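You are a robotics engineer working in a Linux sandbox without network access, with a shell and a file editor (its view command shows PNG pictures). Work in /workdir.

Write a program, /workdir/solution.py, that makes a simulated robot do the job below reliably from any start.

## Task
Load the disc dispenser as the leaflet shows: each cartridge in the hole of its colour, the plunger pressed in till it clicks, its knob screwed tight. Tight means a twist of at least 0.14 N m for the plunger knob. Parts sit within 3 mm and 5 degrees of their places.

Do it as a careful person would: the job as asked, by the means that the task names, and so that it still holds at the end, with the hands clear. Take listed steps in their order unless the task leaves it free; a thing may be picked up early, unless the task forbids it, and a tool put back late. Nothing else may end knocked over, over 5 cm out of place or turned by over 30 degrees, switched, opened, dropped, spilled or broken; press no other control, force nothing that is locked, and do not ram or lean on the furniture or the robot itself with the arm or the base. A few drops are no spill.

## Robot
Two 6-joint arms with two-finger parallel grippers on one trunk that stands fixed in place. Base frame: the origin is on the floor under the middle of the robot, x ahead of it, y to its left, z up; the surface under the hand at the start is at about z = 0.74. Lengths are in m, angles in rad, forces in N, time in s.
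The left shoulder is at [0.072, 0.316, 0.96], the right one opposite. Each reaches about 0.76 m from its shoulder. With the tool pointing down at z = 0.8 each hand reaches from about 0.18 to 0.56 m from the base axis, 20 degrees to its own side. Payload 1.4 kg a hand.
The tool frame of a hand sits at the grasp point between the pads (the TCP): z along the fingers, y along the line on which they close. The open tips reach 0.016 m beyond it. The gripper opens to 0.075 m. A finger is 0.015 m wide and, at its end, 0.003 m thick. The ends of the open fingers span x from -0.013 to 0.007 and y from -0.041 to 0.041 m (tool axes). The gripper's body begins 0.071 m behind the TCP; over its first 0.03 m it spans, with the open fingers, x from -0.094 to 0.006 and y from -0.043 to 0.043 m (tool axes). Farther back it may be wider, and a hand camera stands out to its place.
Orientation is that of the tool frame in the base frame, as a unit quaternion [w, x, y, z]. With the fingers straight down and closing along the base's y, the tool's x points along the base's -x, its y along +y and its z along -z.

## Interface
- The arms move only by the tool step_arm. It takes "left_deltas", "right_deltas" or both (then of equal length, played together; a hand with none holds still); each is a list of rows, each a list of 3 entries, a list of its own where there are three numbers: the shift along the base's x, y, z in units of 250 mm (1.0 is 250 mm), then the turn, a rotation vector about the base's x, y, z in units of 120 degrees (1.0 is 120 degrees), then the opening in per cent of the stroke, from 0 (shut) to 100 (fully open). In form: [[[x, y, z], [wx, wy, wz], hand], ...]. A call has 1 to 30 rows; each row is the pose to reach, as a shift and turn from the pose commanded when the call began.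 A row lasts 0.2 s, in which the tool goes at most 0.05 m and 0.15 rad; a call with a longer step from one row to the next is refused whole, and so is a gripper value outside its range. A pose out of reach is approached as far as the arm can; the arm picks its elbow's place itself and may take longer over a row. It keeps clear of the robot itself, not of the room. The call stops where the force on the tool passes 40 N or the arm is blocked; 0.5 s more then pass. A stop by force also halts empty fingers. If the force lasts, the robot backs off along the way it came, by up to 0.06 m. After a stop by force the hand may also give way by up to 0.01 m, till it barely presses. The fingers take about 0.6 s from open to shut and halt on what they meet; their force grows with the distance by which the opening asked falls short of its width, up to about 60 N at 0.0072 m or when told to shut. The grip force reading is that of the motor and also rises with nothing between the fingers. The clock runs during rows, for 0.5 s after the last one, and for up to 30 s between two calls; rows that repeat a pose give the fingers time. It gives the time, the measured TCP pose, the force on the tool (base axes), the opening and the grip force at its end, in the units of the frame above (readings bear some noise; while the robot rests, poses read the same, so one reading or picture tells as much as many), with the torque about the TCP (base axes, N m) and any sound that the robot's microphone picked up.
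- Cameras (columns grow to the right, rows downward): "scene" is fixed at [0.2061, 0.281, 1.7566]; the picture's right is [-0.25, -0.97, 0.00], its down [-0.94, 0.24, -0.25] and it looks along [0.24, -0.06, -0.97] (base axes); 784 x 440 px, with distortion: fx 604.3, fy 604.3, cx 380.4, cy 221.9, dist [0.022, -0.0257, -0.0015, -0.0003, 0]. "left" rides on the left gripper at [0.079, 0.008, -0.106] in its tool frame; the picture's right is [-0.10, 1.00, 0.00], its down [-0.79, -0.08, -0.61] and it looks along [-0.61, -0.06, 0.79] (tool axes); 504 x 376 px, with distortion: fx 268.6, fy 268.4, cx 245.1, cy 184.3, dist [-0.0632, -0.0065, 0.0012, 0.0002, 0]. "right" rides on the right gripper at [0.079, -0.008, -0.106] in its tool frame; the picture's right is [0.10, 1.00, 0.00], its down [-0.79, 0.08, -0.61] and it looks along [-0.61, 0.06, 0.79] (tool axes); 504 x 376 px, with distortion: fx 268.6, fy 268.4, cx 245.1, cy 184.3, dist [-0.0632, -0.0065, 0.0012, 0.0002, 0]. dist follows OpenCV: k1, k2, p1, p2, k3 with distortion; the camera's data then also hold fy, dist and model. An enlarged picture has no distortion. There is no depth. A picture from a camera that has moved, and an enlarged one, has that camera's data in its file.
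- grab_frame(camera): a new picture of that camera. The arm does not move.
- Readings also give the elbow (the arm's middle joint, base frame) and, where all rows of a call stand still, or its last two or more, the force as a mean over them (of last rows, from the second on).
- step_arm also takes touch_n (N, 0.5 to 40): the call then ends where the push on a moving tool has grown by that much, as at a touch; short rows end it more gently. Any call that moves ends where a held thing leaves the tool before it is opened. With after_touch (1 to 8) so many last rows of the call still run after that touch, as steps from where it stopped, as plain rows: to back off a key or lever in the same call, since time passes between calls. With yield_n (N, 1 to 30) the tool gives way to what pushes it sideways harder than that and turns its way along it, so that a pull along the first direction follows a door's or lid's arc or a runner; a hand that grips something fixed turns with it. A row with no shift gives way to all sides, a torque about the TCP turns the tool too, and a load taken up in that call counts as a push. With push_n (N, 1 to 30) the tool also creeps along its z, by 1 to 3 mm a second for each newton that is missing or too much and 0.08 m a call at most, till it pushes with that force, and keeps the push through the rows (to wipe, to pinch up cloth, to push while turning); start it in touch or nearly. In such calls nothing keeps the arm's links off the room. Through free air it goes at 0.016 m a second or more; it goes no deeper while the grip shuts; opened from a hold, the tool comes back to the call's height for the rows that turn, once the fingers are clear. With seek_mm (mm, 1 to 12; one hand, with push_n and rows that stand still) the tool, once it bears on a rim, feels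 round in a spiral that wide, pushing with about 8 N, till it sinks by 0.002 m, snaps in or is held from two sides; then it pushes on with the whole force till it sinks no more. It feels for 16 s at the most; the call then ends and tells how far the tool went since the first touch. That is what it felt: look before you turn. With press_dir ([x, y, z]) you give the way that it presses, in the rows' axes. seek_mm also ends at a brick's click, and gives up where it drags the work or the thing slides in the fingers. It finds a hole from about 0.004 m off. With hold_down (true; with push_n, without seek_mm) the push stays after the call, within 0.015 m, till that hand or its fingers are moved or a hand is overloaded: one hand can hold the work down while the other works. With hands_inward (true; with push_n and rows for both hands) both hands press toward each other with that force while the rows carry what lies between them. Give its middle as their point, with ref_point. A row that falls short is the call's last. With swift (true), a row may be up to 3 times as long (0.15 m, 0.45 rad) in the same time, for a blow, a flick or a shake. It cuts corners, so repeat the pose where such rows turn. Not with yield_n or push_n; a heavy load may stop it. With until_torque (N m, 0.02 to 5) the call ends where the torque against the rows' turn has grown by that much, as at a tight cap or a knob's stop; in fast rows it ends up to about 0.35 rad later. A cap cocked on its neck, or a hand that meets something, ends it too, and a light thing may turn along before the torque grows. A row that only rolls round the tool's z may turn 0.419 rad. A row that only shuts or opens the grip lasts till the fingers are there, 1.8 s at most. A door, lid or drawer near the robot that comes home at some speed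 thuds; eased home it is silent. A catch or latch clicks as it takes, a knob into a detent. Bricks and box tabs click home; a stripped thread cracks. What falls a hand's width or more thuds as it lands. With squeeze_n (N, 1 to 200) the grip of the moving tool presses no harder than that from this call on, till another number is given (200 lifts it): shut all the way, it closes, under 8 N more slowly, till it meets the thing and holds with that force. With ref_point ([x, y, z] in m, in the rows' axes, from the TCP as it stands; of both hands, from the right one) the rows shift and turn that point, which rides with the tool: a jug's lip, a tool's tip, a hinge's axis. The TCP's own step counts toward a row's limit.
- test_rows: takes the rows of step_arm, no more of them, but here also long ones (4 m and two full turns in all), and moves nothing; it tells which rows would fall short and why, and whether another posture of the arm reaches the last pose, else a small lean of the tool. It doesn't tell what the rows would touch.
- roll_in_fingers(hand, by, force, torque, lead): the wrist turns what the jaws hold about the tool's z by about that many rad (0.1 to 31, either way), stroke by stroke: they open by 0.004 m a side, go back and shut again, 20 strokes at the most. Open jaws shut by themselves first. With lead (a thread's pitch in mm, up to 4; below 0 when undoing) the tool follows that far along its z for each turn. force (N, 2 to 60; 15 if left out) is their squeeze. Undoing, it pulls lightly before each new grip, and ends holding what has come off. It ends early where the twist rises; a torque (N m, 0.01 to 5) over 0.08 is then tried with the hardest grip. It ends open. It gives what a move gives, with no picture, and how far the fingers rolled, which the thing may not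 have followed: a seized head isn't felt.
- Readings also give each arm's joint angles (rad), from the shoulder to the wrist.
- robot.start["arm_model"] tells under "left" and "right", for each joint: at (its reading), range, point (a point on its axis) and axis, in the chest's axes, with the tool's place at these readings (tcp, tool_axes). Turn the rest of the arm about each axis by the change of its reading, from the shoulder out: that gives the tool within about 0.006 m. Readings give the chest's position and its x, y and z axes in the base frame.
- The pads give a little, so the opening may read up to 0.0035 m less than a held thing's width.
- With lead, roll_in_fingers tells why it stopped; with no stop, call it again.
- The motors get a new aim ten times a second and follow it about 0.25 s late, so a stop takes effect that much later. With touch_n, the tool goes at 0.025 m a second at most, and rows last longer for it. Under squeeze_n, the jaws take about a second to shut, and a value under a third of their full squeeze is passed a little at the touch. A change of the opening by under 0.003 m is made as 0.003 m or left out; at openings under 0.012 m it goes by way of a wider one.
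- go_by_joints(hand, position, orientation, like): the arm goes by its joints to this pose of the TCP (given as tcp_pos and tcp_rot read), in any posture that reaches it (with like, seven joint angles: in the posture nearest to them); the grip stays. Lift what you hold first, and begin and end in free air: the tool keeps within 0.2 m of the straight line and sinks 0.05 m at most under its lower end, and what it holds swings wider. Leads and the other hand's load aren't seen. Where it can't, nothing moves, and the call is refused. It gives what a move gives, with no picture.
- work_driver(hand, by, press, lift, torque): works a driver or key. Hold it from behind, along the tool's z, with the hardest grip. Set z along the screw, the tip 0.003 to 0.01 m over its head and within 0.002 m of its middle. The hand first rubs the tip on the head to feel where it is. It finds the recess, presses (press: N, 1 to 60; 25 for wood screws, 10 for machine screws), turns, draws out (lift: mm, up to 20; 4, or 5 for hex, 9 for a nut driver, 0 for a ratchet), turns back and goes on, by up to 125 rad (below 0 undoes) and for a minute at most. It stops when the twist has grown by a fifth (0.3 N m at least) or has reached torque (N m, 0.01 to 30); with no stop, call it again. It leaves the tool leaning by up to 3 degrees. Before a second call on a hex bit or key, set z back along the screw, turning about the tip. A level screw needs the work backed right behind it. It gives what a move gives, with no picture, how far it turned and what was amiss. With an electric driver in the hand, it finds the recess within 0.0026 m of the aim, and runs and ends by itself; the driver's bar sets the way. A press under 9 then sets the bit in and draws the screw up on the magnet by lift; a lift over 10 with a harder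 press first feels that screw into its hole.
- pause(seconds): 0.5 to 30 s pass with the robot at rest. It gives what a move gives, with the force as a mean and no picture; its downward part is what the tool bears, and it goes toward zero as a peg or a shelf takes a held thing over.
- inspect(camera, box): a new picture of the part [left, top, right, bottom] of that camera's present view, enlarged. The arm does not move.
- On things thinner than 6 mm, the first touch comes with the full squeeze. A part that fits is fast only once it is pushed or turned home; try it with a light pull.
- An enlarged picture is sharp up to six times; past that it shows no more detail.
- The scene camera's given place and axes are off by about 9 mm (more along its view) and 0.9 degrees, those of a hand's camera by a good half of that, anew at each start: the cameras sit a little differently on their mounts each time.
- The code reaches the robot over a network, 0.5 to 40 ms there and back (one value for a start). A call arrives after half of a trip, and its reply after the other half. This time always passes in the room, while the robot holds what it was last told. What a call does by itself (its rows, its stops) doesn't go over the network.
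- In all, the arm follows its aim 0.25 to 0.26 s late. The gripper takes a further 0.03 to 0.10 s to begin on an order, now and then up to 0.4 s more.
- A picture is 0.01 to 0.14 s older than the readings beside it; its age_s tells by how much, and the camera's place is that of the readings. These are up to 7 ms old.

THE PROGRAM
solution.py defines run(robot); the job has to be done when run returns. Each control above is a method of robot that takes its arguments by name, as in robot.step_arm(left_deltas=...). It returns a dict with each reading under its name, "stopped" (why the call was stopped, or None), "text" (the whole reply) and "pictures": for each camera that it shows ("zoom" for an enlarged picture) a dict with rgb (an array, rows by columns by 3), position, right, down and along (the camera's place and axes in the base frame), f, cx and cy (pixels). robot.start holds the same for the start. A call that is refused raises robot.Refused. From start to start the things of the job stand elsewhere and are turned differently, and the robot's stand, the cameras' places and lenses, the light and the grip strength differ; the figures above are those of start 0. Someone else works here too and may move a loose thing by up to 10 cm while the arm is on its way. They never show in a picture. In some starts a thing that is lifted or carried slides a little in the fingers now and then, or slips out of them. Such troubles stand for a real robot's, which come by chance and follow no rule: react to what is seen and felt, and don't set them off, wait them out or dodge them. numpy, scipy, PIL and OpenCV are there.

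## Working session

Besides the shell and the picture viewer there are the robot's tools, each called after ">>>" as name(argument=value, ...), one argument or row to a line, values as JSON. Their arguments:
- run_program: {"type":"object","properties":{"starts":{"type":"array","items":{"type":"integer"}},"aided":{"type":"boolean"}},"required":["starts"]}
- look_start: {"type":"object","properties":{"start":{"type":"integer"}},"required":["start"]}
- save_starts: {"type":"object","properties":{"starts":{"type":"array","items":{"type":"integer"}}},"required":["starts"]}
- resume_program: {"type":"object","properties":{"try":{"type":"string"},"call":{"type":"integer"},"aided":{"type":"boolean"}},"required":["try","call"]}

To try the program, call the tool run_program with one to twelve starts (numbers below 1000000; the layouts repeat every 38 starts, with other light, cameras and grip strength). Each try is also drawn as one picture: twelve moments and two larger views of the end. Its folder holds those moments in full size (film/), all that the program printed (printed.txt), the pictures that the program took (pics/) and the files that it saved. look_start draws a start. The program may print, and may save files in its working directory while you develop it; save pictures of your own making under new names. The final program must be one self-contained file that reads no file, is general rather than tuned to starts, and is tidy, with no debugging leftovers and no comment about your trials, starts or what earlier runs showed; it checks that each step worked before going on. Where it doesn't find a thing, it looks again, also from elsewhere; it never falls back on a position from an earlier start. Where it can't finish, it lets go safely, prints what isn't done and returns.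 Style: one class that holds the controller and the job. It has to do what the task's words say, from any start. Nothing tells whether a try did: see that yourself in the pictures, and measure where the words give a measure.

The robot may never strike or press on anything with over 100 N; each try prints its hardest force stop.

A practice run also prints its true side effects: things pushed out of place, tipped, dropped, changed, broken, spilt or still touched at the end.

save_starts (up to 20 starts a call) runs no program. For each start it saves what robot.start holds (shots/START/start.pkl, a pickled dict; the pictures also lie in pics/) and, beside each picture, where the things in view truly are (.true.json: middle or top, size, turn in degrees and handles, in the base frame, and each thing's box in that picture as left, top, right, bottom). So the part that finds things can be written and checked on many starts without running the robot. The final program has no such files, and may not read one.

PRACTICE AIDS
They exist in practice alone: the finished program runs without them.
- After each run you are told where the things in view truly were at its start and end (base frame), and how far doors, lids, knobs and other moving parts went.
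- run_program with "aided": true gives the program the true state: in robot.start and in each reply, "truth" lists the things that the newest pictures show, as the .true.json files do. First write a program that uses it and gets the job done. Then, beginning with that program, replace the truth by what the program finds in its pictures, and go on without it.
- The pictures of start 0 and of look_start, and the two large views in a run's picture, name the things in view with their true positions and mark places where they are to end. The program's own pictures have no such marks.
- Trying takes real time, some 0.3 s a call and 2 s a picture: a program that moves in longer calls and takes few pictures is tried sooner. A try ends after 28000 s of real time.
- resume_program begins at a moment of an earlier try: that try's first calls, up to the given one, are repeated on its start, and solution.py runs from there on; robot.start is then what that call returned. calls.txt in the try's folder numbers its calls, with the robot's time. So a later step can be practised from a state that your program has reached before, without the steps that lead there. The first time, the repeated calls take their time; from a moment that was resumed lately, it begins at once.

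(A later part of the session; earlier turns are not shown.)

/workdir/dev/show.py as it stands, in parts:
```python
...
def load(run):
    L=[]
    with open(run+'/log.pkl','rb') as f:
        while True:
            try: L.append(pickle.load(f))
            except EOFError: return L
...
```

>>> run_program(
  starts=[0,5,18,10,11,14,15,16,17,19,20,21],
)

```text
start 0: the program ran to its end; ended at 843 s after 656 calls; force stops 0; side effects: none; picture: runs/023_start0/film.png
truly, at the start (base frame, m): dispenser body middle [0.419, 0.122, 0.782], turned 61.0 degrees; disc cartridge middle [0.522, 0.318, 0.787], turned -100.0 degrees; disc cartridge middle [0.486, 0.371, 0.787], turned -100.0 degrees; disc cartridge middle [0.514, 0.274, 0.787], turned -100.0 degrees; disc cartridge middle [0.47, 0.282, 0.787], turned -100.0 degrees; disc cartridge middle [0.53, 0.363, 0.787], turned -100.0 degrees; disc cartridge middle [0.478, 0.327, 0.787], turned -100.0 degrees; dispenser plunger middle [0.506, -0.041, 0.803], turned -74.0 degrees; plunger knob middle [0.602, -0.109, 0.755], turned -24.0 degrees; plunger block middle [0.506, -0.041, 0.76], turned -74.0 degrees; cartridge block middle [0.5, 0.322, 0.757], turned -100.0 degrees
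truly, at the end (base frame, m): dispenser body middle [0.418, 0.127, 0.782], turned 55.0 degrees; disc cartridge middle [0.421, 0.16, 0.812], turned -121.0 degrees; disc cartridge middle [0.391, 0.146, 0.812], turned -133.0 degrees; disc cartridge middle [0.388, 0.113, 0.812], turned -135.0 degrees; disc cartridge middle [0.416, 0.094, 0.812], turned -154.0 degrees; disc cartridge middle [0.445, 0.108, 0.812], turned -161.0 degrees; disc cartridge middle [0.448, 0.141, 0.812], turned -113.0 degrees; dispenser plunger middle [0.418, 0.127, 0.833], turned -66.0 degrees; plunger knob middle [0.418, 0.127, 0.895], turned 1.0 degrees; cartridge block middle [0.5, 0.322, 0.757], turned -100.0 degrees; rotor bucket middle [0.315, -0.79, 0.773], turned -90.0 degrees; rotor bucket middle [0.395, -0.79, 0.773], turned -90.0 degrees

start 5: the program ran to its end; ended at 855 s after 649 calls; force stops 0; side effects: none; picture: runs/023_start5/film.png
truly, at the start (base frame, m): dispenser body middle [0.421, 0.041, 0.782], turned -67.0 degrees; disc cartridge middle [0.509, 0.217, 0.787], turned -87.0 degrees; disc cartridge middle [0.461, 0.259, 0.787], turned -87.0 degrees; disc cartridge middle [0.511, 0.172, 0.787], turned -87.0 degrees; disc cartridge middle [0.466, 0.169, 0.787], turned -87.0 degrees; disc cartridge middle [0.506, 0.261, 0.787], turned -87.0 degrees; disc cartridge middle [0.464, 0.214, 0.787], turned -87.0 degrees; dispenser plunger middle [0.45, -0.097, 0.803], turned -83.0 degrees; plunger knob middle [0.483, -0.244, 0.755], turned -2.0 degrees; cartridge block middle [0.486, 0.215, 0.757], turned -87.0 degrees; plunger block middle [0.45, -0.097, 0.76], turned -83.0 degrees
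truly, at the end (base frame, m): dispenser body middle [0.421, 0.045, 0.782], turned -80.0 degrees; disc cartridge middle [0.442, 0.02, 0.812], turned -147.0 degrees; disc cartridge middle [0.453, 0.051, 0.812], turned -146.0 degrees; disc cartridge middle [0.432, 0.076, 0.812], turned -116.0 degrees; disc cartridge middle [0.399, 0.07, 0.812], turned -148.0 degrees; disc cartridge middle [0.388, 0.04, 0.812], turned -134.0 degrees; disc cartridge middle [0.41, 0.014, 0.812], turned -140.0 degrees; dispenser plunger middle [0.421, 0.045, 0.833], turned -82.0 degrees; plunger knob middle [0.421, 0.045, 0.895], turned 20.0 degrees; cartridge block middle [0.486, 0.215, 0.757], turned -87.0 degrees

start 18: the program ran to its end; ended at 949 s after 738 calls; force stops 0; side effects: none; picture: runs/023_start18/film.png
truly, at the start (base frame, m): dispenser body middle [0.548, 0.102, 0.782], turned 33.0 degrees; disc cartridge middle [0.519, 0.333, 0.787], turned -95.0 degrees; disc cartridge middle [0.478, 0.382, 0.787], turned -95.0 degrees; disc cartridge middle [0.515, 0.288, 0.787], turned -95.0 degrees; disc cartridge middle [0.47, 0.292, 0.787], turned -95.0 degrees; disc cartridge middle [0.523, 0.378, 0.787], turned -95.0 degrees; disc cartridge middle [0.474, 0.337, 0.787], turned -95.0 degrees; dispenser plunger middle [0.567, -0.036, 0.803], turned -70.0 degrees; plunger knob middle [0.685, -0.105, 0.755], turned 84.0 degrees; cartridge block middle [0.496, 0.335, 0.757], turned -95.0 degrees
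truly, at the end (base frame, m): dispenser body middle [0.548, 0.102, 0.782], turned 33.0 degrees; disc cartridge middle [0.563, 0.131, 0.812], turned -129.0 degrees; disc cartridge middle [0.53, 0.13, 0.812], turned -127.0 degrees; disc cartridge middle [0.515, 0.1, 0.812], turned -97.0 degrees; disc cartridge middle [0.533, 0.073, 0.812], turned -121.0 degrees; disc cartridge middle [0.566, 0.075, 0.812], turned -139.0 degrees; disc cartridge middle [0.581, 0.104, 0.812], turned -122.0 degrees; dispenser plunger middle [0.548, 0.102, 0.833], turned -60.0 degrees; plunger knob middle [0.548, 0.102, 0.895], turned 105.0 degrees; cartridge block middle [0.496, 0.335, 0.757], turned -95.0 degrees; rotor bucket middle [0.365, -0.79, 0.773], turned -90.0 degrees

start 10: the program ran to its end; ended at 440 s after 409 calls; force stops 0; side effects: none; picture: runs/023_start10/film.png
truly, at the start (base frame, m): dispenser body middle [0.377, -0.081, 0.782], turned 82.0 degrees; disc cartridge middle [0.566, 0.096, 0.787], turned -122.0 degrees; disc cartridge middle [0.552, 0.158, 0.787], turned -122.0 degrees; disc cartridge middle [0.542, 0.058, 0.787], turned -122.0 degrees; disc cartridge middle [0.504, 0.082, 0.787], turned -122.0 degrees; disc cartridge middle [0.59, 0.134, 0.787], turned -122.0 degrees; disc cartridge middle [0.528, 0.12, 0.787], turned -122.0 degrees; dispenser plunger middle [0.542, -0.232, 0.803], turned -78.0 degrees; plunger knob middle [0.433, -0.291, 0.755], turned 137.0 degrees; cartridge block middle [0.547, 0.108, 0.757], turned -122.0 degrees; plunger block middle [0.542, -0.232, 0.76], turned -78.0 degrees
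truly, at the end (base frame, m): dispenser body middle [0.377, -0.081, 0.782], turned 82.0 degrees; disc cartridge middle [0.364, -0.05, 0.812], turned -158.0 degrees; disc cartridge middle [0.344, -0.076, 0.812], turned -159.0 degrees; disc cartridge middle [0.356, -0.107, 0.812], turned -158.0 degrees; disc cartridge middle [0.389, -0.111, 0.812], turned -137.0 degrees; disc cartridge middle [0.409, -0.086, 0.812], turned 169.0 degrees; disc cartridge middle [0.397, -0.055, 0.812], turned -149.0 degrees; dispenser plunger middle [0.377, -0.081, 0.833], turned -53.0 degrees; plunger knob middle [0.433, -0.291, 0.755], turned 137.0 degrees; plunger block middle [0.542, -0.232, 0.76], turned -78.0 degrees
Not done: knob - the knob part could not be put in place: the knob part is out of reach

start 11: the program ran to its end; ended at 912 s after 681 calls; force stops 0; side effects: none; picture: runs/023_start11/film.png
truly, at the start (base frame, m): dispenser body middle [0.439, 0.047, 0.782], turned 74.0 degrees; disc cartridge middle [0.516, 0.225, 0.787], turned -65.0 degrees; disc cartridge middle [0.456, 0.246, 0.787], turned -65.0 degrees; disc cartridge middle [0.535, 0.184, 0.787], turned -65.0 degrees; disc cartridge middle [0.494, 0.165, 0.787], turned -65.0 degrees; disc cartridge middle [0.497, 0.266, 0.787], turned -65.0 degrees; disc cartridge middle [0.475, 0.206, 0.787], turned -65.0 degrees; dispenser plunger middle [0.596, 0.022, 0.803], turned -103.0 degrees; plunger knob middle [0.592, -0.122, 0.755], turned 174.0 degrees; cartridge block middle [0.495, 0.215, 0.757], turned -65.0 degrees; plunger block middle [0.596, 0.022, 0.76], turned -103.0 degrees
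truly, at the end (base frame, m): dispenser body middle [0.439, 0.047, 0.782], turned 73.0 degrees; disc cartridge middle [0.431, 0.079, 0.812], turned -99.0 degrees; disc cartridge middle [0.407, 0.057, 0.812], turned -104.0 degrees; disc cartridge middle [0.415, 0.025, 0.812], turned -91.0 degrees; disc cartridge middle [0.446, 0.015, 0.812], turned -86.0 degrees; disc cartridge middle [0.47, 0.038, 0.812], turned -94.0 degrees; disc cartridge middle [0.462, 0.07, 0.812], turned -93.0 degrees; dispenser plunger middle [0.439, 0.047, 0.833], turned -90.0 degrees; plunger knob middle [0.439, 0.047, 0.895], turned -165.0 degrees; cartridge block middle [0.495, 0.215, 0.757], turned -65.0 degrees

start 14: the program ran to its end; ended at 905 s after 676 calls; force stops 1, the hardest at 44 N; side effects: none; picture: runs/023_start14/film.png
truly, at the start (base frame, m): dispenser body middle [0.49, -0.118, 0.782], turned -93.0 degrees; disc cartridge middle [0.464, 0.05, 0.787], turned -96.0 degrees; disc cartridge middle [0.424, 0.1, 0.787], turned -96.0 degrees; disc cartridge middle [0.459, 0.006, 0.787], turned -96.0 degrees; disc cartridge middle [0.414, 0.011, 0.787], turned -96.0 degrees; disc cartridge middle [0.469, 0.095, 0.787], turned -96.0 degrees; disc cartridge middle [0.419, 0.055, 0.787], turned -96.0 degrees; dispenser plunger middle [0.494, -0.251, 0.803], turned -75.0 degrees; plunger knob middle [0.579, 0.015, 0.755], turned -124.0 degrees; cartridge block middle [0.441, 0.053, 0.757], turned -96.0 degrees; plunger block middle [0.494, -0.251, 0.76], turned -75.0 degrees
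truly, at the end (base frame, m): dispenser body middle [0.485, -0.11, 0.782], turned -106.0 degrees; disc cartridge middle [0.493, -0.142, 0.812], turned -140.0 degrees; disc cartridge middle [0.517, -0.119, 0.812], turned -140.0 degrees; disc cartridge middle [0.509, -0.087, 0.812], turned -118.0 degrees; disc cartridge middle [0.477, -0.078, 0.812], turned -140.0 degrees; disc cartridge middle [0.453, -0.101, 0.812], turned -139.0 degrees; disc cartridge middle [0.461, -0.133, 0.812], turned -140.0 degrees; dispenser plunger middle [0.485, -0.11, 0.833], turned -73.0 degrees; plunger knob middle [0.485, -0.11, 0.895], turned -122.0 degrees; plunger block middle [0.494, -0.251, 0.76], turned -75.0 degrees

start 15: the program crashed; ended at 454 s after 500 calls; force stops 0; side effects: none; picture: runs/023_start15/film.png
truly, at the start (base frame, m): dispenser body middle [0.542, 0.101, 0.782], turned 90.0 degrees; disc cartridge middle [0.533, 0.285, 0.787], turned -68.0 degrees; disc cartridge middle [0.475, 0.309, 0.787], turned -68.0 degrees; disc cartridge middle [0.55, 0.243, 0.787], turned -68.0 degrees; disc cartridge middle [0.509, 0.226, 0.787], turned -68.0 degrees; disc cartridge middle [0.516, 0.326, 0.787], turned -68.0 degrees; disc cartridge middle [0.492, 0.268, 0.787], turned -68.0 degrees; dispenser plunger middle [0.364, -0.056, 0.803], turned -89.0 degrees; plunger knob middle [0.434, -0.211, 0.755], turned -138.0 degrees; plunger block middle [0.364, -0.056, 0.76], turned -89.0 degrees
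truly, at the end (base frame, m): dispenser body middle [0.542, 0.101, 0.782], turned 90.0 degrees; disc cartridge middle [0.508, 0.101, 0.812], turned -94.0 degrees; disc cartridge middle [0.525, 0.072, 0.812], turned -86.0 degrees; disc cartridge middle [0.558, 0.072, 0.812], turned -92.0 degrees; disc cartridge middle [0.574, 0.1, 0.812], turned -104.0 degrees; dispenser plunger middle [0.542, 0.101, 0.833], turned -62.0 degrees; plunger knob middle [0.325, 0.21, 0.755], turned -57.0 degrees; cartridge block middle [0.512, 0.276, 0.757], turned -68.0 degrees; plunger block middle [0.364, -0.056, 0.76], turned -89.0 degrees; leaflet middle [0.781, -0.007, 0.873], turned -96.0 degrees; rotor bucket middle [0.315, -0.84, 0.773], turned -90.0 degrees
Traceback (most recent call last):
  File "solution.py", line 1244, in run
    t = time.time(); x = Dev(robot); x.load()
                                     ~~~~~~^^
  File "solution.py", line 1200, in load
    self.persist(name)
    ~~~~~~~~~~~~^^^^^^
  File "solution.py", line 1177, in persist
    self.recover(name)
    ~~~~~~~~~~~~^^^^^^
  File "solution.py", line 1092, in recover
    for height in [max(self.height(name), 0)] * self.entered(name) + [0.002]:
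                  ~~~~~~~~~~~~~~~~~~~~~~~~~~~~^~~~~~~~~~~~~~~~~~~~
TypeError: can't multiply sequence by non-int of type 'numpy.bool'

start 16: the program ran to its end; ended at 884 s after 714 calls; force stops 0; side effects: none; picture: runs/023_start16/film.png
truly, at the start (base frame, m): dispenser body middle [0.554, 0.155, 0.782], turned -171.0 degrees; disc cartridge middle [0.549, 0.336, 0.787], turned -59.0 degrees; disc cartridge middle [0.487, 0.352, 0.787], turned -59.0 degrees; disc cartridge middle [0.572, 0.298, 0.787], turned -59.0 degrees; disc cartridge middle [0.534, 0.275, 0.787], turned -59.0 degrees; disc cartridge middle [0.526, 0.375, 0.787], turned -59.0 degrees; disc cartridge middle [0.51, 0.313, 0.787], turned -59.0 degrees; dispenser plunger middle [0.425, 0.079, 0.803], turned -67.0 degrees; plunger knob middle [0.478, -0.151, 0.755], turned -106.0 degrees; plunger block middle [0.425, 0.079, 0.76], turned -67.0 degrees
truly, at the end (base frame, m): dispenser body middle [0.554, 0.155, 0.782], turned -171.0 degrees; disc cartridge middle [0.528, 0.134, 0.812], turned -83.0 degrees; disc cartridge middle [0.559, 0.123, 0.812], turned -95.0 degrees; disc cartridge middle [0.585, 0.143, 0.812], turned -75.0 degrees; disc cartridge middle [0.58, 0.176, 0.812], turned -99.0 degrees; disc cartridge middle [0.548, 0.187, 0.812], turned -71.0 degrees; disc cartridge middle [0.523, 0.167, 0.812], turned -67.0 degrees; dispenser plunger middle [0.554, 0.155, 0.833], turned -51.0 degrees; plunger knob middle [0.554, 0.155, 0.895], turned -74.0 degrees; cartridge block middle [0.53, 0.325, 0.757], turned -59.0 degrees; rotor bucket middle [0.315, -0.79, 0.773], turned -90.0 degrees; rotor bucket middle [0.395, -0.79, 0.773], turned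 -90.0 degrees

start 17: the program ran to its end; ended at 858 s after 628 calls; force stops 0; side effects: none; picture: runs/023_start17/film.png
truly, at the start (base frame, m): dispenser body middle [0.485, -0.061, 0.782], turned -30.0 degrees; disc cartridge middle [0.479, 0.159, 0.787], turned -59.0 degrees; disc cartridge middle [0.418, 0.174, 0.787], turned -59.0 degrees; disc cartridge middle [0.503, 0.12, 0.787], turned -59.0 degrees; disc cartridge middle [0.465, 0.097, 0.787], turned -59.0 degrees; disc cartridge middle [0.456, 0.197, 0.787], turned -59.0 degrees; disc cartridge middle [0.441, 0.135, 0.787], turned -59.0 degrees; dispenser plunger middle [0.606, -0.199, 0.803], turned -51.0 degrees; plunger knob middle [0.582, -0.31, 0.755], turned 159.0 degrees; plunger block middle [0.606, -0.199, 0.76], turned -51.0 degrees; cartridge block middle [0.46, 0.147, 0.757], turned -59.0 degrees
truly, at the end (base frame, m): dispenser body middle [0.486, -0.064, 0.782], turned -34.0 degrees; disc cartridge middle [0.519, -0.067, 0.812], turned -84.0 degrees; disc cartridge middle [0.504, -0.037, 0.812], turned -71.0 degrees; disc cartridge middle [0.472, -0.035, 0.812], turned -81.0 degrees; disc cartridge middle [0.453, -0.062, 0.812], turned -70.0 degrees; disc cartridge middle [0.468, -0.092, 0.812], turned -93.0 degrees; disc cartridge middle [0.501, -0.094, 0.812], turned -81.0 degrees; dispenser plunger middle [0.486, -0.064, 0.833], turned -36.0 degrees; plunger knob middle [0.486, -0.064, 0.895], turned -173.0 degrees; cartridge block middle [0.46, 0.147, 0.757], turned -59.0 degrees

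start 19: the program ran to its end; ended at 907 s after 667 calls; force stops 0; side effects: none; picture: runs/023_start19/film.png
truly, at the start (base frame, m): dispenser body middle [0.49, 0.001, 0.782], turned 9.0 degrees; disc cartridge middle [0.563, 0.243, 0.787], turned -76.0 degrees; disc cartridge middle [0.508, 0.276, 0.787], turned -76.0 degrees; disc cartridge middle [0.574, 0.199, 0.787], turned -76.0 degrees; disc cartridge middle [0.53, 0.188, 0.787], turned -76.0 degrees; disc cartridge middle [0.552, 0.286, 0.787], turned -76.0 degrees; disc cartridge middle [0.519, 0.232, 0.787], turned -76.0 degrees; dispenser plunger middle [0.358, -0.037, 0.803], turned -123.0 degrees; plunger knob middle [0.483, -0.334, 0.755], turned -154.0 degrees; plunger block middle [0.358, -0.037, 0.76], turned -123.0 degrees
truly, at the end (base frame, m): dispenser body middle [0.49, 0.0, 0.782], turned 7.0 degrees; disc cartridge middle [0.516, 0.02, 0.812], turned -114.0 degrees; disc cartridge middle [0.485, 0.033, 0.812], turned -118.0 degrees; disc cartridge middle [0.459, 0.013, 0.812], turned -103.0 degrees; disc cartridge middle [0.463, -0.02, 0.812], turned -113.0 degrees; disc cartridge middle [0.493, -0.033, 0.812], turned -105.0 degrees; disc cartridge middle [0.521, -0.013, 0.812], turned -133.0 degrees; dispenser plunger middle [0.49, 0.0, 0.833], turned -112.0 degrees; plunger knob middle [0.49, 0.0, 0.895], turned -115.0 degrees; cartridge block middle [0.541, 0.237, 0.757], turned -76.0 degrees

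start 20: the program ran to its end; ended at 902 s after 689 calls; force stops 0; side effects: none; picture: runs/023_start20/film.png
truly, at the start (base frame, m): dispenser body middle [0.565, -0.348, 0.782], turned 88.0 degrees; disc cartridge middle [0.421, 0.016, 0.787], turned -108.0 degrees; disc cartridge middle [0.392, 0.073, 0.787], turned -108.0 degrees; disc cartridge middle [0.407, -0.026, 0.787], turned -108.0 degrees; disc cartridge middle [0.364, -0.013, 0.787], turned -108.0 degrees; disc cartridge middle [0.435, 0.059, 0.787], turned -108.0 degrees; disc cartridge middle [0.378, 0.03, 0.787], turned -108.0 degrees; dispenser plunger middle [0.393, -0.145, 0.803], turned -128.0 degrees; plunger knob middle [0.528, -0.222, 0.755], turned 2.0 degrees; plunger block middle [0.393, -0.145, 0.76], turned -128.0 degrees; cartridge block middle [0.4, 0.023, 0.757], turned -108.0 degrees
truly, at the end (base frame, m): dispenser body middle [0.565, -0.348, 0.782], turned 87.0 degrees; disc cartridge middle [0.549, -0.319, 0.812], turned -131.0 degrees; disc cartridge middle [0.531, -0.346, 0.812], turned -151.0 degrees; disc cartridge middle [0.546, -0.376, 0.812], turned -155.0 degrees; disc cartridge middle [0.579, -0.377, 0.812], turned 178.0 degrees; disc cartridge middle [0.597, -0.349, 0.812], turned -139.0 degrees; disc cartridge middle [0.582, -0.32, 0.812], turned -139.0 degrees; dispenser plunger middle [0.565, -0.348, 0.833], turned -158.0 degrees; plunger knob middle [0.565, -0.348, 0.895], turned -16.0 degrees; plunger block middle [0.393, -0.145, 0.76], turned -128.0 degrees

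start 21: the program ran to its end; ended at 890 s after 684 calls; force stops 0; side effects: none; picture: runs/023_start21/film.png
truly, at the start (base frame, m): dispenser body middle [0.384, 0.031, 0.782], turned -9.0 degrees; disc cartridge middle [0.524, 0.241, 0.787], turned -70.0 degrees; disc cartridge middle [0.466, 0.268, 0.787], turned -70.0 degrees; disc cartridge middle [0.539, 0.199, 0.787], turned -70.0 degrees; disc cartridge middle [0.497, 0.184, 0.787], turned -70.0 degrees; disc cartridge middle [0.508, 0.284, 0.787], turned -70.0 degrees; disc cartridge middle [0.482, 0.226, 0.787], turned -70.0 degrees; dispenser plunger middle [0.413, -0.146, 0.803], turned -94.0 degrees; plunger knob middle [0.348, -0.275, 0.755], turned -89.0 degrees; cartridge block middle [0.503, 0.234, 0.757], turned -70.0 degrees; plunger block middle [0.413, -0.146, 0.76], turned -94.0 degrees
truly, at the end (base frame, m): dispenser body middle [0.381, 0.034, 0.782], turned -16.0 degrees; disc cartridge middle [0.413, 0.042, 0.812], turned -126.0 degrees; disc cartridge middle [0.39, 0.066, 0.812], turned -89.0 degrees; disc cartridge middle [0.358, 0.058, 0.812], turned -105.0 degrees; disc cartridge middle [0.349, 0.026, 0.812], turned -125.0 degrees; disc cartridge middle [0.372, 0.003, 0.812], turned -129.0 degrees; disc cartridge middle [0.404, 0.01, 0.812], turned -125.0 degrees; dispenser plunger middle [0.381, 0.034, 0.833], turned -80.0 degrees; plunger knob middle [0.381, 0.034, 0.895], turned -56.0 degrees; cartridge block middle [0.503, 0.234, 0.757], turned -70.0 degrees; plunger block middle [0.413, -0.146, 0.76], turned -94.0 degrees
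```

```bash
cd /workdir; for s in 10 15; do echo "== $s"; grep -n -A70 "plunger plan" runs/023_start$s/say.txt | cut -c1-220 | tail -n 60; done; echo == 14; grep -n -B8 -A12 -E "MISHAP|force" runs/023_start14/say.txt | cut -c1-220
```

```text
== 10
72: 348 plunger plan 0.6 right 30
73- 372   gripped 3 [1.6 0.  2.5] 0.0206
74- 377   lifted top [-14.9   0.1 -16.8] lean [-0.6  0.3] #272
75- 382   over top [-14.7   0.1 -17.1] lean [0.7 0.4] #274
76- 386     trim 0 [ 2.9  1.  -6.5] [5.2 2.5 1.3] top [-14.7   0.  -17. ] lean [0.7 0.3] #279
77- 388     trim 1 [-2.2 -0.9 -7.7] [-0.   0.6  0.1] top [-14.7  -0.  -17.1] lean [-0.4 -0. ] #281
78- 390   dived 0.3 8.0 [0.2 0.2 7.5] top [-14.7  -0.  -17. ] lean [1.3 1. ] #283
79- 392   sunk 27.1 top [-14.6   0.  -17. ] lean [-0.2 -0.2] #285
80- 394   sunk 8.7 top [-14.7  -0.  -17.1] lean [ 0. -0.] #288
81- 401     REPLY 374 {'heard': 'snap'}
82- 402   pressed 18 snap
83- 408   placed 0.1
84- 408 knob plan 1000.5 right 25
85- 408   MISHAP the knob part is out of reach call 379
86- 414     wide #291
87- 414 knob plan 1000.5 right 25
88- 414   MISHAP the knob part is out of reach call 384
89- 418     wide #296
90- 418 knob plan 1000.5 right 25
91- 418   MISHAP the knob part is out of reach call 388
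92- 421     wide #301
93- 421 knob plan 1000.5 right 25
94- 421   MISHAP the knob part is out of reach call 392
95- 424     wide #306
96- 424 knob plan 1000.5 right 25
97- 424   MISHAP the knob part is out of reach call 396
98- 427     wide #311
99- 427 knob plan 1000.5 right 25
100- 427   MISHAP the knob part is out of reach call 400
101- 431     wide #316
102- 431 knob plan 1000.5 right 25
103- 431   MISHAP the knob part is out of reach call 404
104- 434     wide #321
105- 434 knob plan 1000.5 right 25
106- 434   MISHAP the knob part is out of reach call 408
107- 434 FAILED the knob part could not be put in place: the knob part is out of reach
108- 440 end real 610 cpu 28 {'left': (array([-1.,  5., -9.,  5., -1.,  2.]), array([ 6., 25., 17., 15., 10.,  8.])), 'right': (array([ 1.,  3., -1., -4.,  3., -3.]), array([ 7., 24., 15., 13., 10., 10.]))}
== 15
75: 342 plunger plan 0.2 left 30
76- 354   gripped 0 [ 0.7 -1.7  1. ] 0.0205
77- 359   lifted top [-13.9   0.1 -15.7] lean [0.1 1. ] #483
78- 364   over top [-13.7   0.  -15.9] lean [0. 0.] #485
79- 368     trim 0 [ 1.1 -0.4 -2.9] [ 1.9 -0.7  0.5] top [-13.8  -0.  -16. ] lean [ 0.2 -0.2] #489
80- 370     trim 1 [-1.5  0.6 -3.6] [-0.6  0.3 -0.2] top [-13.8  -0.  -16. ] lean [-0.1  0. ] #491
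81- 371   dived 0.3 8.0 [ 0.6 -0.2  7.8] top [-13.8  -0.  -16. ] lean [ 1.3 -0.5] #494
82- 374   sunk 21.9 top [-13.9  -0.1 -15.9] lean [ 0.5 -0.4] #497
83- 376   sunk 7.7 top [-13.9  -0.1 -15.9] lean [ 0.2 -0.1] #500
84- 382     REPLY 434 {'heard': 'snap'}
85- 384   pressed 18 snap
86- 389   placed -0.0
87- 389 knob plan 2.6 left 45
88- 410   gripped 2 [ 1.4 -2.1  1.1] 0.0378
89- 416   lifted top [-13.4  -1.   -3. ] lean [ 4.4 -1.4] #520
90- 422   over top [-13.4  -1.1  -3. ] lean [ 0.6 -0. ] #523
91- 426     trim 0 [ 0.7 -0.  -6.1] [ 1.6 -0.4  1.2] top [-13.4  -1.2  -2.9] lean [0.3 0.1] #529
92- 428     trim 1 [ 0.7  0.  -6.1] [ 1.6 -0.4  1.2] top [-13.5  -1.2  -3. ] lean [0.4 0.2] #532
93- 430     trim 2 [ 0.7  0.2 -6.2] [ 1.5 -0.2  1.1] top [-13.4  -1.2  -2.9] lean [0.7 0.2] #535
94- 432     trim 3 [-1.4 -1.2 -7.4] [-0.6 -1.6  0. ] top [-13.5  -1.2  -2.8] lean [ 0.3 -0.1] #538
95- 433     trim 4 [-0.9  0.1 -7.4] [-0.1 -0.3  0. ] top [-13.5  -1.2  -2.8] lean [0.6 0.3] #541
96- 435   dived 0.3 8.0 [-0.6  0.1  3.4] top [-13.5  -1.2  -2.8] lean [ 1.4 -0.2] #544
97- 452   AGAIN knob
== 14
83- 369     trim 2 [-3.2 -0.8 -9.7] [-0.8  0.2 -0.1] top [-10.6  -0.1 -16.1] lean [-0.6 -0.3] #282
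84- 371   dived 0.3 8.0 [0.8 0.6 5.3] top [-10.7  -0.2 -16.1] lean [1.5 0.5] #285
85- 373   sunk 24.3 top [-10.8  -0.1 -16.1] lean [0.1 0.1] #288
86- 376   sunk 8.1 top [-10.7   0.  -16.1] lean [0.1 0.1] #291
87- 382     REPLY 375 {'heard': 'snap'}
88- 383   pressed 18 snap
89- 388   placed 0.1
90- 388 knob plan 6.0 right 45
91: 406     REPLY 393 {'stopped': 'stopped in row 10 (right hand): the force on the tool passed its limit at 44 N (the readings are from after the stop); the commanded pose is now the measured one'}
92: 411   MISHAP stopped in row 10 (right hand): the force on the tool passed its limit at 44 N (the readings are from after the stop); the commanded pose is now the measured one call 394
93- 426   aim off by right [ 10.  -9. -22.   2.  42. -24.] [[-22. -55.  49. -42. -43. -41.]]
94- 431     wide #305
95- 431 knob plan 2.5 left 45
96- 452   gripped 1 [-0.5  0.1 -0.9] 0.0389
97- 457   lifted top [-9.4 -0.2 -4.7] lean [-0.7  1.1] #321
98- 462   over top [-9.5 -0.1 -4.7] lean [ 0.1 -0.1] #324
99- 466     trim 0 [ 0.5 -2.1 -8.6] [ 1.3 -2.9  1.7] top [-9.5 -0.2 -4.9] lean [ 0.2 -0.1] #330
100- 468     trim 1 [-0.5 -0.5 -9.4] [ 0.2 -1.2  0.6] top [-9.5 -0.1 -4.8] lean [0.  0.2] #333
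101- 470     trim 2 [ -1.5   0.4 -10. ] [-0.8 -0.3 -0.2] top [-9.5 -0.2 -4.7] lean [ 0.1 -0.1] #336
102- 471   dived 0.3 8.0 [-0.5  0.2  4.6] top [-9.5 -0.1 -4.6] lean [ 1.4 -1.2] #339
103- 477   placed 5.4
104- 477 strokes right 2.6 15.0
```

```bash
cd /workdir && for s in 0 5 18 11 14 16 17 19 20 21; do echo "== $s"; grep -E "aim off|MISHAP|AGAIN|strokes" runs/023_start$s/say.txt | cut -c1-200;  grep -E " body " runs/023_start$s/say.txt | awk '{printf "%s ", $NF}'; echo; grep -E " stroke " runs/023_start$s/say.txt | tail -n 2 | cut -c1-330; done
```

```text
== 0
   7   aim off by left [ 1. -2.  3.  2.  0.  0.] [[-25. -48.  44. -39. -42. -41.]]
  17   aim off by right [-1.  4.  4. -2.  0.  3.] [[-25. -47.  45. -38. -41. -37.]]
 405   aim off by left [-2. -2. -3.  5.  0.  7.] [[-24. -50.  45. -39. -41. -44.]]
 443 strokes left 2.6 15.0
91.0 90.8 90.7 90.8 90.7 90.6 90.5 90.5 90.4 90.5 85.7 
 812   stroke 9 [0.09, 0.05, 0.08, 0.07, 0.07, 0.05, 0.11, 0.25, (0.22, 0.2), 0.18, (0.17, 2.4), 0.25, (0.2, 5.1)] call 636
 832   stroke 12 [0.47, (0.41, 0.2)] call 650
== 5
   8   aim off by left [ 1.  2.  1.  1.  1. -0.] [[-26. -45.  42. -40. -40. -42.]]
  18   aim off by right [ 2.  2.  3. -0. -2. -3.] [[-24. -51.  44. -38. -37. -39.]]
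 387   MISHAP the knob part is out of reach call 377
 446 strokes left 2.6 15.0
-36.9 -37.0 -37.1 -37.0 -37.1 -37.0 -36.8 -37.0 -36.8 -36.9 -40.4 
 824   stroke 9 [0.04, 0.11, 0.07, 0.09, 0.1, 0.08, 0.08, 0.1, 0.24, (0.18, 0.2), 0.25, (0.24, 0.1), 0.28, (0.29, 0.1), 0.34, (0.31, 0.2), 0.26, (0.2, 3.4)] call 629
 844   stroke 12 [0.75, (0.72, 9.5)] call 643
== 18
   7   aim off by left [ 2. -2.  7. -3.  0. -2.] [[-25. -48.  43. -35. -37. -38.]]
  15   aim off by right [ 4.  5. -3.  5. -2. -2.] [[-23. -48.  43. -39. -41. -42.]]
 410   aim off by left [ 6.  3. 12. -9.  4. -4.] [[-22. -49.  42. -36. -37. -42.]]
 472 strokes left 1.8 35.0
63.2 63.4 63.2 63.2 63.2 63.2 63.2 63.2 63.1 63.0 63.2 63.1 63.1 63.0 63.1 
 905   stroke 9 [0.08, 0.1, 0.08, 0.06, 0.08, 0.11, 0.07, 0.06] call 704
 939   stroke 9 [0.12, 0.24, (0.25, 0.1), 0.29, (0.26, 0.1), 0.3, (0.28, 0.1), 0.41, (0.38, 0.1)] call 732
== 11
   8   aim off by left [-1.  1. -1.  2.  0. -1.] [[-25. -48.  44. -39. -37. -37.]]
  18   aim off by right [ 2. -3.  7. -2.  1.  0.] [[-23. -50.  42. -36. -41. -40.]]
 412   aim off by left [  3.  -3. -21.  16. -13.   4.] [[-25. -48.  44. -36. -37. -41.]]
 462 strokes left 2.6 15.0
104.5 104.2 104.1 104.2 104.4 104.2 104.4 104.2 104.3 104.3 104.1 
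 871   stroke 9 [0.04, 0.07, 0.16, (0.1, -0.1), 0.05, 0.08, 0.09, 0.1, 0.09, 0.13, 0.12, 0.29, (0.25, 0.3)] call 652
 901   stroke 9 [0.3, (0.29, 0.1), 0.56, (0.55, 0.6)] call 675
== 14
   9   aim off by left [-2.  2. -0.  3.  3.  0.] [[-26. -49.  43. -41. -38. -36.]]
  18   aim off by right [ 1.  1. -0.  1. -0.  1.] [[-25. -46.  43. -39. -39. -39.]]
 411   MISHAP stopped in row 10 (right hand): the force on the tool passed its limit at 44 N (the readings are from after the stop); the commanded pose is now the measured one call 394
 426   aim off by right [ 10.  -9. -22.   2.  42. -24.] [[-22. -55.  49. -42. -43. -41.]]
 477 strokes right 2.6 15.0
-63.7 -64.8 -65.3 -66.3 -66.9 -67.6 -68.2 -69.0 -69.8 -70.2 -73.7 
 874   stroke 9 [0.07, 0.08, 0.11, 0.04, 0.05, 0.08, 0.1, 0.17, (0.14, -0.0), 0.27, (0.26, 0.1), 0.27, (0.28, 0.4), 0.22, (0.22, 3.4)] call 658
 894   stroke 12 [0.76, (0.73, 2.9)] call 670
== 16
   7   aim off by left [-3. -1. -1.  4.  1.  5.] [[-25. -49.  48. -42. -36. -39.]]
  17   aim off by right [-2.  1. -1.  3.  1.  2.] [[-27. -50.  48. -43. -38. -40.]]
 435 strokes left 2.0 35.0
-140.5 -140.7 -140.5 -140.9 -140.5 -140.6 -140.6 -140.6 -140.6 -140.6 -140.8 -140.6 -140.7 
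 831   stroke 9 [0.07, 0.04, 0.09, 0.07, 0.05, 0.07, 0.1, 0.06, 0.04] call 676
 873   stroke 9 [0.08, 0.1, 0.12, 0.04, 0.1, 0.23, (0.24, 0.2), 0.27, (0.25, 0.2), 0.3, (0.25, 0.2), 0.39, (0.37, 0.3)] call 708
== 17
   7   aim off by left [ 1.  2. -0.  1. -1.  1.] [[-25. -51.  45. -42. -40. -39.]]
  16   aim off by right [-3. -1.  2.  1.  1.  2.] [[-26. -48.  43. -39. -38. -41.]]
 438 strokes right 2.5 30.0
0.4 0.1 0.1 0.1 0.3 0.2 0.1 0.1 0.0 -0.0 0.3 -3.1 
 830   stroke 9 [0.18, (0.14, 0.2), 0.25, (0.18, 3.6)] call 610
 847   stroke 12 [0.56, (0.52, 1.1)] call 622
== 19
   7   aim off by left [-2. -5.  3.  4. -1. -0.] [[-29. -52.  49. -46. -41. -37.]]
  16   aim off by right [ 1.  1.  3. -1. -3. -4.] [[-25. -44.  42. -40. -38. -40.]]
 436 strokes right 1.9 35.0
39.7 39.5 39.6 39.6 39.8 39.8 39.4 39.7 39.8 39.7 39.8 39.7 39.4 39.6 
 861   stroke 9 [0.09, 0.07, 0.05, 0.1, 0.11, 0.08, 0.02, 0.03] call 633
 897   stroke 9 [0.1, 0.24, (0.24, 0.2), 0.25, (0.27, 0.3), 0.29, (0.31, 0.3), 0.42, (0.4, 1.9)] call 661
== 20
   8   aim off by left [-1. -1.  3. -3.  0.  1.] [[-25. -49.  44. -39. -39. -39.]]
  16   aim off by right [-1. -2.  4.  1.  0.  2.] [[-23. -48.  43. -37. -41. -41.]]
 222   MISHAP the purple part is not where it was call 204
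 450 strokes right 2.4 30.0
118.5 118.7 118.5 118.7 118.7 118.7 118.6 118.5 118.7 118.3 118.5 
 837   stroke 9 [0.07, 0.14, 0.09, 0.11, 0.14, 0.11, 0.13, 0.16, (0.12, -0.1), 0.1, 0.04, 0.07, 0.11] call 639
 892   stroke 9 [0.04, 0.11, 0.06, 0.14, 0.14, 0.14, 0.17, (0.19, 0.1), 0.27, (0.22, 0.1), 0.26, (0.25, 0.2), 0.28, (0.28, 0.1), 0.4, (0.36, 0.7)] call 683
== 21
   9   aim off by left [ 1. -0.  4. -0.  1. -4.] [[-26. -47.  43. -36. -36. -39.]]
  18   aim off by right [ 5.  2. -3.  2.  2. -3.] [[-26. -52.  48. -43. -39. -43.]]
 470 strokes right 2.6 15.0
21.6 21.9 21.7 21.6 21.5 21.5 21.7 21.6 21.5 21.5 16.9 
 856   stroke 9 [0.08, 0.11, 0.06, 0.05, 0.07, 0.09, 0.08, 0.01, 0.18, (0.15, -0.1), 0.18, (0.14, 0.1), 0.2, (0.18, 0.1), 0.29, (0.3, 0.3), 0.15, (0.13, 4.8)] call 664
 878   stroke 12 [0.79, (0.78, 2.6)] call 678
```

```bash
cd /workdir && grep -l crack runs/023*/say.txt; cat dev/show.py; python3 - <<'E'
import sys; sys.path.insert(0,'dev')
from show import load
import numpy as np
np.set_printoptions(precision=4,suppress=True,linewidth=170)
for run,lo in [('023_start10',0),('023_start14',0),('023_start5',0),('023_start15',0)]:
    L=load('runs/'+run); print(run,len(L))
    for i,e in enumerate(L):
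        if e['name']=='knob' and (run!='023_start15' or i<521 or i>540) and (run!='023_start14' or i<322) and (run!='023_start5' or e['call']<400) and (run!='023_start10' or i<302):
            print(i,e['tag'],e['call'],e['hand'],e['pose'][0],np.degrees(e['pose'][1][:2,2]).round(1),'tool',e['tool'][0])
E
```

```text
import pickle,numpy as np,cv2,sys
def load(run):
    L=[]
    with open(run+'/log.pkl','rb') as f:
        while True:
            try: L.append(pickle.load(f))
            except EOFError: return L
if __name__=='__main__':
    L=load(sys.argv[1])
    idx=eval(sys.argv[2]) if len(sys.argv)>2 else range(len(L));sc=float(sys.argv[3]) if len(sys.argv)>3 else 1
    ims=[]
    for i in idx:
        im=(255*(cv2.imdecode(L[i]['jpg'],1)[...,::-1]/255.)**.75).astype(np.uint8);H,W=im.shape[:2]
        im=cv2.resize(im,(int(504*sc),int(376*sc)),interpolation=cv2.INTER_AREA)
        for u,v in (L[i]['uv']+.5)*[504*sc/W,376*sc/H]:
            if 0<=u<im.shape[1] and 0<=v<im.shape[0]: im[int(v),int(u)]=(255,0,255)
        if W==504: im=im[::-1,::-1]
        im=im.copy();cv2.putText(im,f"{i} {L[i]['tag']}",(5,15),0,.5,(0,0,255),1);ims.append(im)
    n=int(3/sc)
    while len(ims)%n and len(ims)>n: ims.append(ims[0]*0)
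    cv2.imwrite('v/a.png',np.vstack([np.hstack(ims[i:i+n]) for i in range(0,len(ims),n)]))
023_start10 326
73 knob 0.00 t76 64 left [0.576 0.048 0.771] [0. 0.] tool [0.3922 0.0572 0.9425]
74 knob 0.00 t76 64 left [0.576 0.048 0.771] [0. 0.] tool [0.3922 0.0572 0.9425]
75 knob 0.12 t76 65 left [0.5866 0.064  0.7743] [-0.5  0.1] tool [0.3922 0.0572 0.9425]
76 knob 0.13 t76 65 left [0.5906 0.0627 0.7715] [-0.1  0.1] tool [0.3922 0.0572 0.9425]
79 knob 0.38 t87 70 right [ 0.7489 -0.1234  0.7725] [-0.1 -0.2] tool [ 0.5021 -0.131   0.9548]
80 knob 0.43 t87 70 right [ 0.753  -0.1233  0.7697] [-1.3 -0.5] tool [ 0.5021 -0.131   0.9548]
81 knob 0.47 t87 70 right [ 0.7532 -0.1235  0.7697] [-1.3 -0.9] tool [ 0.5021 -0.131   0.9548]
82 knob 0.43 t87 70 right [ 0.7534 -0.1234  0.7694] [-1.6 -0.7] tool [ 0.5021 -0.131   0.9548]
292 knob 0.49 t414 384 right [ 0.7421 -0.1208  0.7737] [-1.6 -0.4] tool [ 0.6038 -0.1559  0.9434]
293 knob 0.49 t414 384 right [ 0.7424 -0.1206  0.7733] [-2.  -0.5] tool [ 0.6038 -0.1559  0.9434]
294 knob 0.46 t414 384 right [ 0.7424 -0.1206  0.7733] [-2.  -0.5] tool [ 0.6038 -0.1559  0.9434]
295 knob 0.47 t414 384 right [ 0.7462 -0.1192  0.7708] [-0.8 -0.3] tool [ 0.6038 -0.1559  0.9434]
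297 knob 0.41 t418 388 right [ 0.7408 -0.119   0.7721] [ 0.1 -0.5] tool [ 0.6    -0.1505  0.943 ]
298 knob 0.49 t418 388 right [ 0.742  -0.1196  0.7715] [-1.1 -0.4] tool [ 0.6    -0.1505  0.943 ]
299 knob 0.47 t418 388 right [ 0.7419 -0.1199  0.7716] [-1.1 -0.8] tool [ 0.6    -0.1505  0.943 ]
300 knob 0.49 t418 388 right [ 0.7421 -0.1196  0.7713] [-1.1 -0.6] tool [ 0.6    -0.1505  0.943 ]
023_start14 366
55 knob 0.76 t71 58 left [0.5667 0.0206 0.7677] [-0.3 -0.4] tool [0.3588 0.2356 0.951 ]
294 knob 0.13 t393 383 right [0.5652 0.0214 0.7681] [-0.4 -0.6] tool [ 0.4434 -0.0561  0.9409]
295 knob 0.14 t393 383 right [0.5651 0.0214 0.7681] [-0.3 -0.7] tool [ 0.4434 -0.0561  0.9409]
296 knob 0.98 t393 383 right [0.5897 0.0145 0.7739] [-1.2 -1.1] tool [ 0.4434 -0.0561  0.9409]
297 knob 0.63 t399 386 right [0.5925 0.0136 0.7738] [-0.4 -0.8] tool [0.5834 0.0111 0.8097]
298 knob 0.63 t399 386 right [0.5925 0.0137 0.7738] [-0.4 -0.7] tool [0.5834 0.0111 0.8097]
299 knob 0.62 t401 388 right [0.5923 0.0137 0.7723] [-0.3 -0.3] tool [0.5835 0.0107 0.8052]
300 knob 0.61 t401 388 right [0.5925 0.0137 0.7722] [-0.1 -0.5] tool [0.5835 0.0107 0.8052]
301 knob 0.64 t403 390 right [0.5924 0.0139 0.7732] [-0.3 -0.7] tool [0.5837 0.0108 0.8061]
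302 knob 0.65 t403 390 right [0.5924 0.0139 0.7732] [-0.3 -0.7] tool [0.5837 0.0108 0.8061]
303 knob 0.69 t406 392 right [0.5917 0.0124 0.7718] [-0.8 -0.9] tool [0.5856 0.0245 0.8041]
304 knob 0.68 t406 392 right [0.5917 0.0125 0.7718] [-0.9 -0.8] tool [0.5856 0.0245 0.8041]
306 knob 0.92 t431 403 right [0.5912 0.0144 0.7735] [-0.5 -0.6] tool [ 0.4804 -0.0427  0.9451]
307 knob 0.15 t441 406 left [0.5896 0.0133 0.773 ] [-0.1 -0.5] tool [0.5197 0.134  0.9383]
308 knob 0.11 t441 406 left [0.59   0.0165 0.7745] [-0.7 -0.4] tool [0.5197 0.134  0.9383]
309 knob 0.92 t441 406 left [0.569  0.0159 0.7691] [-1.   0.4] tool [0.5197 0.134  0.9383]
310 knob 0.66 t446 409 left [0.5699 0.0158 0.7701] [-0.8  0.3] tool [0.5636 0.0211 0.7822]
311 knob 0.67 t446 409 left [0.5699 0.0158 0.7701] [-0.7  0.4] tool [0.5636 0.0211 0.7822]
312 knob 0.47 t448 411 left [0.57   0.0161 0.7701] [-0.6  0.5] tool [0.5698 0.0187 0.7614]
313 knob 0.47 t448 411 left [0.5698 0.0164 0.7702] [-0.8  0.5] tool [0.5698 0.0187 0.7614]
314 knob 0.44 t450 413 left [0.5696 0.015  0.7701] [-0.7  0.4] tool [0.5681 0.0185 0.7604]
315 knob 0.49 t450 413 left [0.5719 0.0102 0.7683] [0.3 0.5] tool [0.5681 0.0185 0.7604]
316 knob 0.51 t452 415 left [0.5698 0.0152 0.7701] [-0.5  0.5] tool [0.5679 0.0186 0.7603]
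317 knob 0.51 t452 415 left [0.5698 0.0153 0.7701] [-0.6  0.8] tool [0.5679 0.0186 0.7603]
318 knob 0.48 t455 417 left [0.5679 0.0158 0.8083] [-0.2  1. ] tool [0.5659 0.0191 0.7984]
319 knob 0.54 t455 417 left [0.5676 0.0163 0.8086] [-0.7  1.8] tool [0.5659 0.0191 0.7984]
320 knob 0.47 t457 419 left [0.5697 0.0159 0.9348] [-0.7  1.1] tool [0.568  0.0189 0.9249]
321 knob 0.48 t457 419 left [0.57   0.0154 0.9346] [-0.   0.1] tool [0.568  0.0189 0.9249]
023_start5 346
48 knob 0.15 t72 56 left [0.6991 0.1231 0.7694] [-0.2  0.2] tool [0.357  0.2268 0.9511]
49 knob 0.34 t72 56 left [0.7165 0.1112 0.7719] [-0.2  0.2] tool [0.357  0.2268 0.9511]
50 knob 0.34 t72 56 left [0.7181 0.111  0.7711] [-0.1  0.4] tool [0.357  0.2268 0.9511]
51 knob 0.34 t72 56 left [0.7162 0.1113 0.7721] [-0.2  0.1] tool [0.357  0.2268 0.9511]
52 knob 0.08 t72 57 left [0.6992 0.1354 0.7709] [-0.1 -0.3] tool [0.357  0.2268 0.9511]
53 knob 0.33 t72 57 left [0.7184 0.1192 0.7728] [0.3 1.2] tool [0.357  0.2268 0.9511]
54 knob 0.32 t72 57 left [0.7165 0.1113 0.772 ] [-0.2  0.6] tool [0.357  0.2268 0.9511]
55 knob 0.11 t72 57 left [0.6753 0.1254 0.7706] [-0.3  0.1] tool [0.357  0.2268 0.9511]
58 knob 0.45 t78 61 left [0.7082 0.1392 0.7721] [0.4 1.1] tool [0.3883 0.0556 0.9449]
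59 knob 0.46 t78 61 left [0.7108 0.1394 0.7705] [0.2 1.2] tool [0.3883 0.0556 0.9449]
60 knob 0.44 t78 61 left [0.7111 0.1394 0.7703] [0.1 1. ] tool [0.3883 0.0556 0.9449]
61 knob 0.39 t78 61 left [0.7137 0.1429 0.7696] [1.3 0.7] tool [0.3883 0.0556 0.9449]
284 knob 0.30 t401 383 left [0.6705 0.121  0.7708] [-0.6 -0.5] tool [0.5715 0.1549 0.9401]
285 knob 0.29 t401 383 left [0.6702 0.1211 0.7709] [-0.2 -0.5] tool [0.5715 0.1549 0.9401]
286 knob 0.29 t401 383 left [0.6704 0.1211 0.7706] [-0.2 -0.5] tool [0.5715 0.1549 0.9401]
287 knob 0.27 t401 383 left [0.6695 0.1219 0.7713] [-0.1  0.2] tool [0.5715 0.1549 0.9401]
288 knob 0.23 t401 384 left [0.8035 0.0552 0.773 ] [-0.3  0.5] tool [0.5715 0.1549 0.9401]
289 knob 0.33 t401 384 left [0.8062 0.0608 0.7723] [-1.1  0.3] tool [0.5715 0.1549 0.9401]
290 knob 0.31 t401 384 left [0.8065 0.0507 0.7717] [-0.4  0.1] tool [0.5715 0.1549 0.9401]
291 knob 0.34 t401 384 left [0.8058 0.0611 0.7726] [-0.9  0.5] tool [0.5715 0.1549 0.9401]
293 knob 0.95 t410 388 right [ 0.5019 -0.2509  0.7718] [-0.7 -0.3] tool [ 0.3853 -0.2333  0.9439]
294 knob 0.89 t413 390 right [ 0.5026 -0.2528  0.7718] [-0.6 -0.4] tool [ 0.4519 -0.2565  0.9438]
295 knob 0.69 t418 393 right [ 0.5016 -0.253   0.7711] [-0.7 -0.6] tool [ 0.4971 -0.2532  0.789 ]
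296 knob 0.68 t418 393 right [ 0.5016 -0.253   0.7712] [-0.7 -0.6] tool [ 0.4971 -0.2532  0.789 ]
297 knob 0.55 t420 395 right [ 0.5018 -0.2528  0.7723] [-0.9 -0. ] tool [ 0.4986 -0.2532  0.7627]
298 knob 0.54 t420 395 right [ 0.5018 -0.2528  0.7723] [-0.9 -0. ] tool [ 0.4986 -0.2532  0.7627]
299 knob 0.65 t422 397 right [ 0.5017 -0.2532  0.7719] [-1.3 -0.3] tool [ 0.4983 -0.2537  0.7623]
300 knob 0.65 t422 397 right [ 0.5015 -0.2533  0.7721] [-1.2 -0.3] tool [ 0.4983 -0.2537  0.7623]
301 knob 0.66 t425 399 right [ 0.5024 -0.2518  0.8155] [-1.  -0.2] tool [ 0.4989 -0.2523  0.8058]
302 knob 0.67 t425 399 right [ 0.5023 -0.2519  0.8155] [-0.9 -0.1] tool [ 0.4989 -0.2523  0.8058]
023_start15 556
114 knob 0.91 t65 74 right [ 0.4318 -0.2088  0.7701] [-0.4 -0.3] tool [ 0.3814 -0.233   0.9469]
503 knob 0.19 t395 442 left [ 0.4308 -0.2143  0.7713] [-0.3  0.2] tool [ 0.3119 -0.1306  0.9425]
504 knob 0.45 t395 442 left [ 0.4375 -0.2193  0.7739] [1.8 0.3] tool [ 0.3119 -0.1306  0.9425]
505 knob 0.39 t395 442 left [ 0.4432 -0.2253  0.7718] [-1.1 -1.7] tool [ 0.3119 -0.1306  0.9425]
506 knob 0.41 t395 442 left [ 0.4376 -0.2197  0.7737] [1.1 0.4] tool [ 0.3119 -0.1306  0.9425]
507 knob 0.45 t402 445 left [ 0.4321 -0.2192  0.7748] [2.8 0.5] tool [ 0.431  -0.2162  0.7913]
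508 knob 0.45 t402 445 left [ 0.432  -0.2191  0.7749] [2.8 0.5] tool [ 0.431  -0.2162  0.7913]
509 knob 0.48 t404 447 left [ 0.4289 -0.2216  0.7768] [2.8 0. ] tool [ 0.4269 -0.2175  0.768 ]
510 knob 0.47 t404 447 left [ 0.4289 -0.2216  0.7768] [2.8 0.1] tool [ 0.4269 -0.2175  0.768 ]
511 knob 0.49 t406 449 left [ 0.4288 -0.2211  0.7768] [ 3.2 -0.5] tool [ 0.4268 -0.2194  0.7692]
512 knob 0.49 t406 449 left [ 0.4288 -0.2211  0.7767] [ 3.1 -0.5] tool [ 0.4268 -0.2194  0.7692]
513 knob 0.41 t408 451 left [ 0.4305 -0.2233  0.7773] [ 3.3 -0.5] tool [ 0.4249 -0.2187  0.7657]
514 knob 0.42 t408 451 left [ 0.4307 -0.2235  0.7773] [ 3.2 -0.5] tool [ 0.4249 -0.2187  0.7657]
515 knob 0.43 t410 453 left [ 0.4306 -0.2234  0.7772] [ 3.9 -0.4] tool [ 0.4249 -0.2188  0.7657]
516 knob 0.44 t410 453 left [ 0.4309 -0.2239  0.7771] [ 5.6 -2.2] tool [ 0.4249 -0.2188  0.7657]
517 knob 0.43 t412 455 left [ 0.4306 -0.2219  0.816 ] [ 4.1 -1.1] tool [ 0.425  -0.217   0.8045]
518 knob 0.43 t412 455 left [ 0.4305 -0.2218  0.8161] [ 4.3 -1.1] tool [ 0.425  -0.217   0.8045]
519 knob 0.51 t416 457 left [ 0.4266 -0.2105  0.9297] [ 4.4 -1.4] tool [ 0.421  -0.2054  0.9182]
520 knob 0.52 t416 457 left [ 0.4265 -0.2104  0.9297] [ 4.5 -1.4] tool [ 0.421  -0.2054  0.9182]
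542 knob 0.40 t435 481 left [0.5319 0.1018 0.9199] [ 1.4 -0.2] tool [0.5263 0.1059 0.908 ]
543 knob 0.37 t435 481 left [0.5317 0.1019 0.92  ] [0.7 0.2] tool [0.5263 0.1059 0.908 ]
546 knob 0.12 t440 487 left [0.5308 0.1019 0.9216] [ 0.1 -0.1] tool [0.5271 0.1055 0.9415]
549 knob 0.07 t443 491 left [0.5303 0.1008 0.9205] [0.1 0.1] tool [0.4887 0.111  0.9393]
552 knob 0.08 t447 495 left [0.5306 0.1034 0.9166] [-0.1 -0.4] tool [0.4943 0.0765 0.9417]
555 knob 0.07 t452 499 left [0.5313 0.103  0.9144] [-0.4 -0.1] tool [0.508  0.1391 0.9396]
```

```bash
cd /workdir && python3 dev/show.py runs/023_start10 "[77,78,81,291,293,298]" 1 && cp v/a.png v/b.png && python3 dev/show.py runs/023_start15 "[114,504,507,509,515,520,541,542,546]" 1
```

```text
(no output)
```

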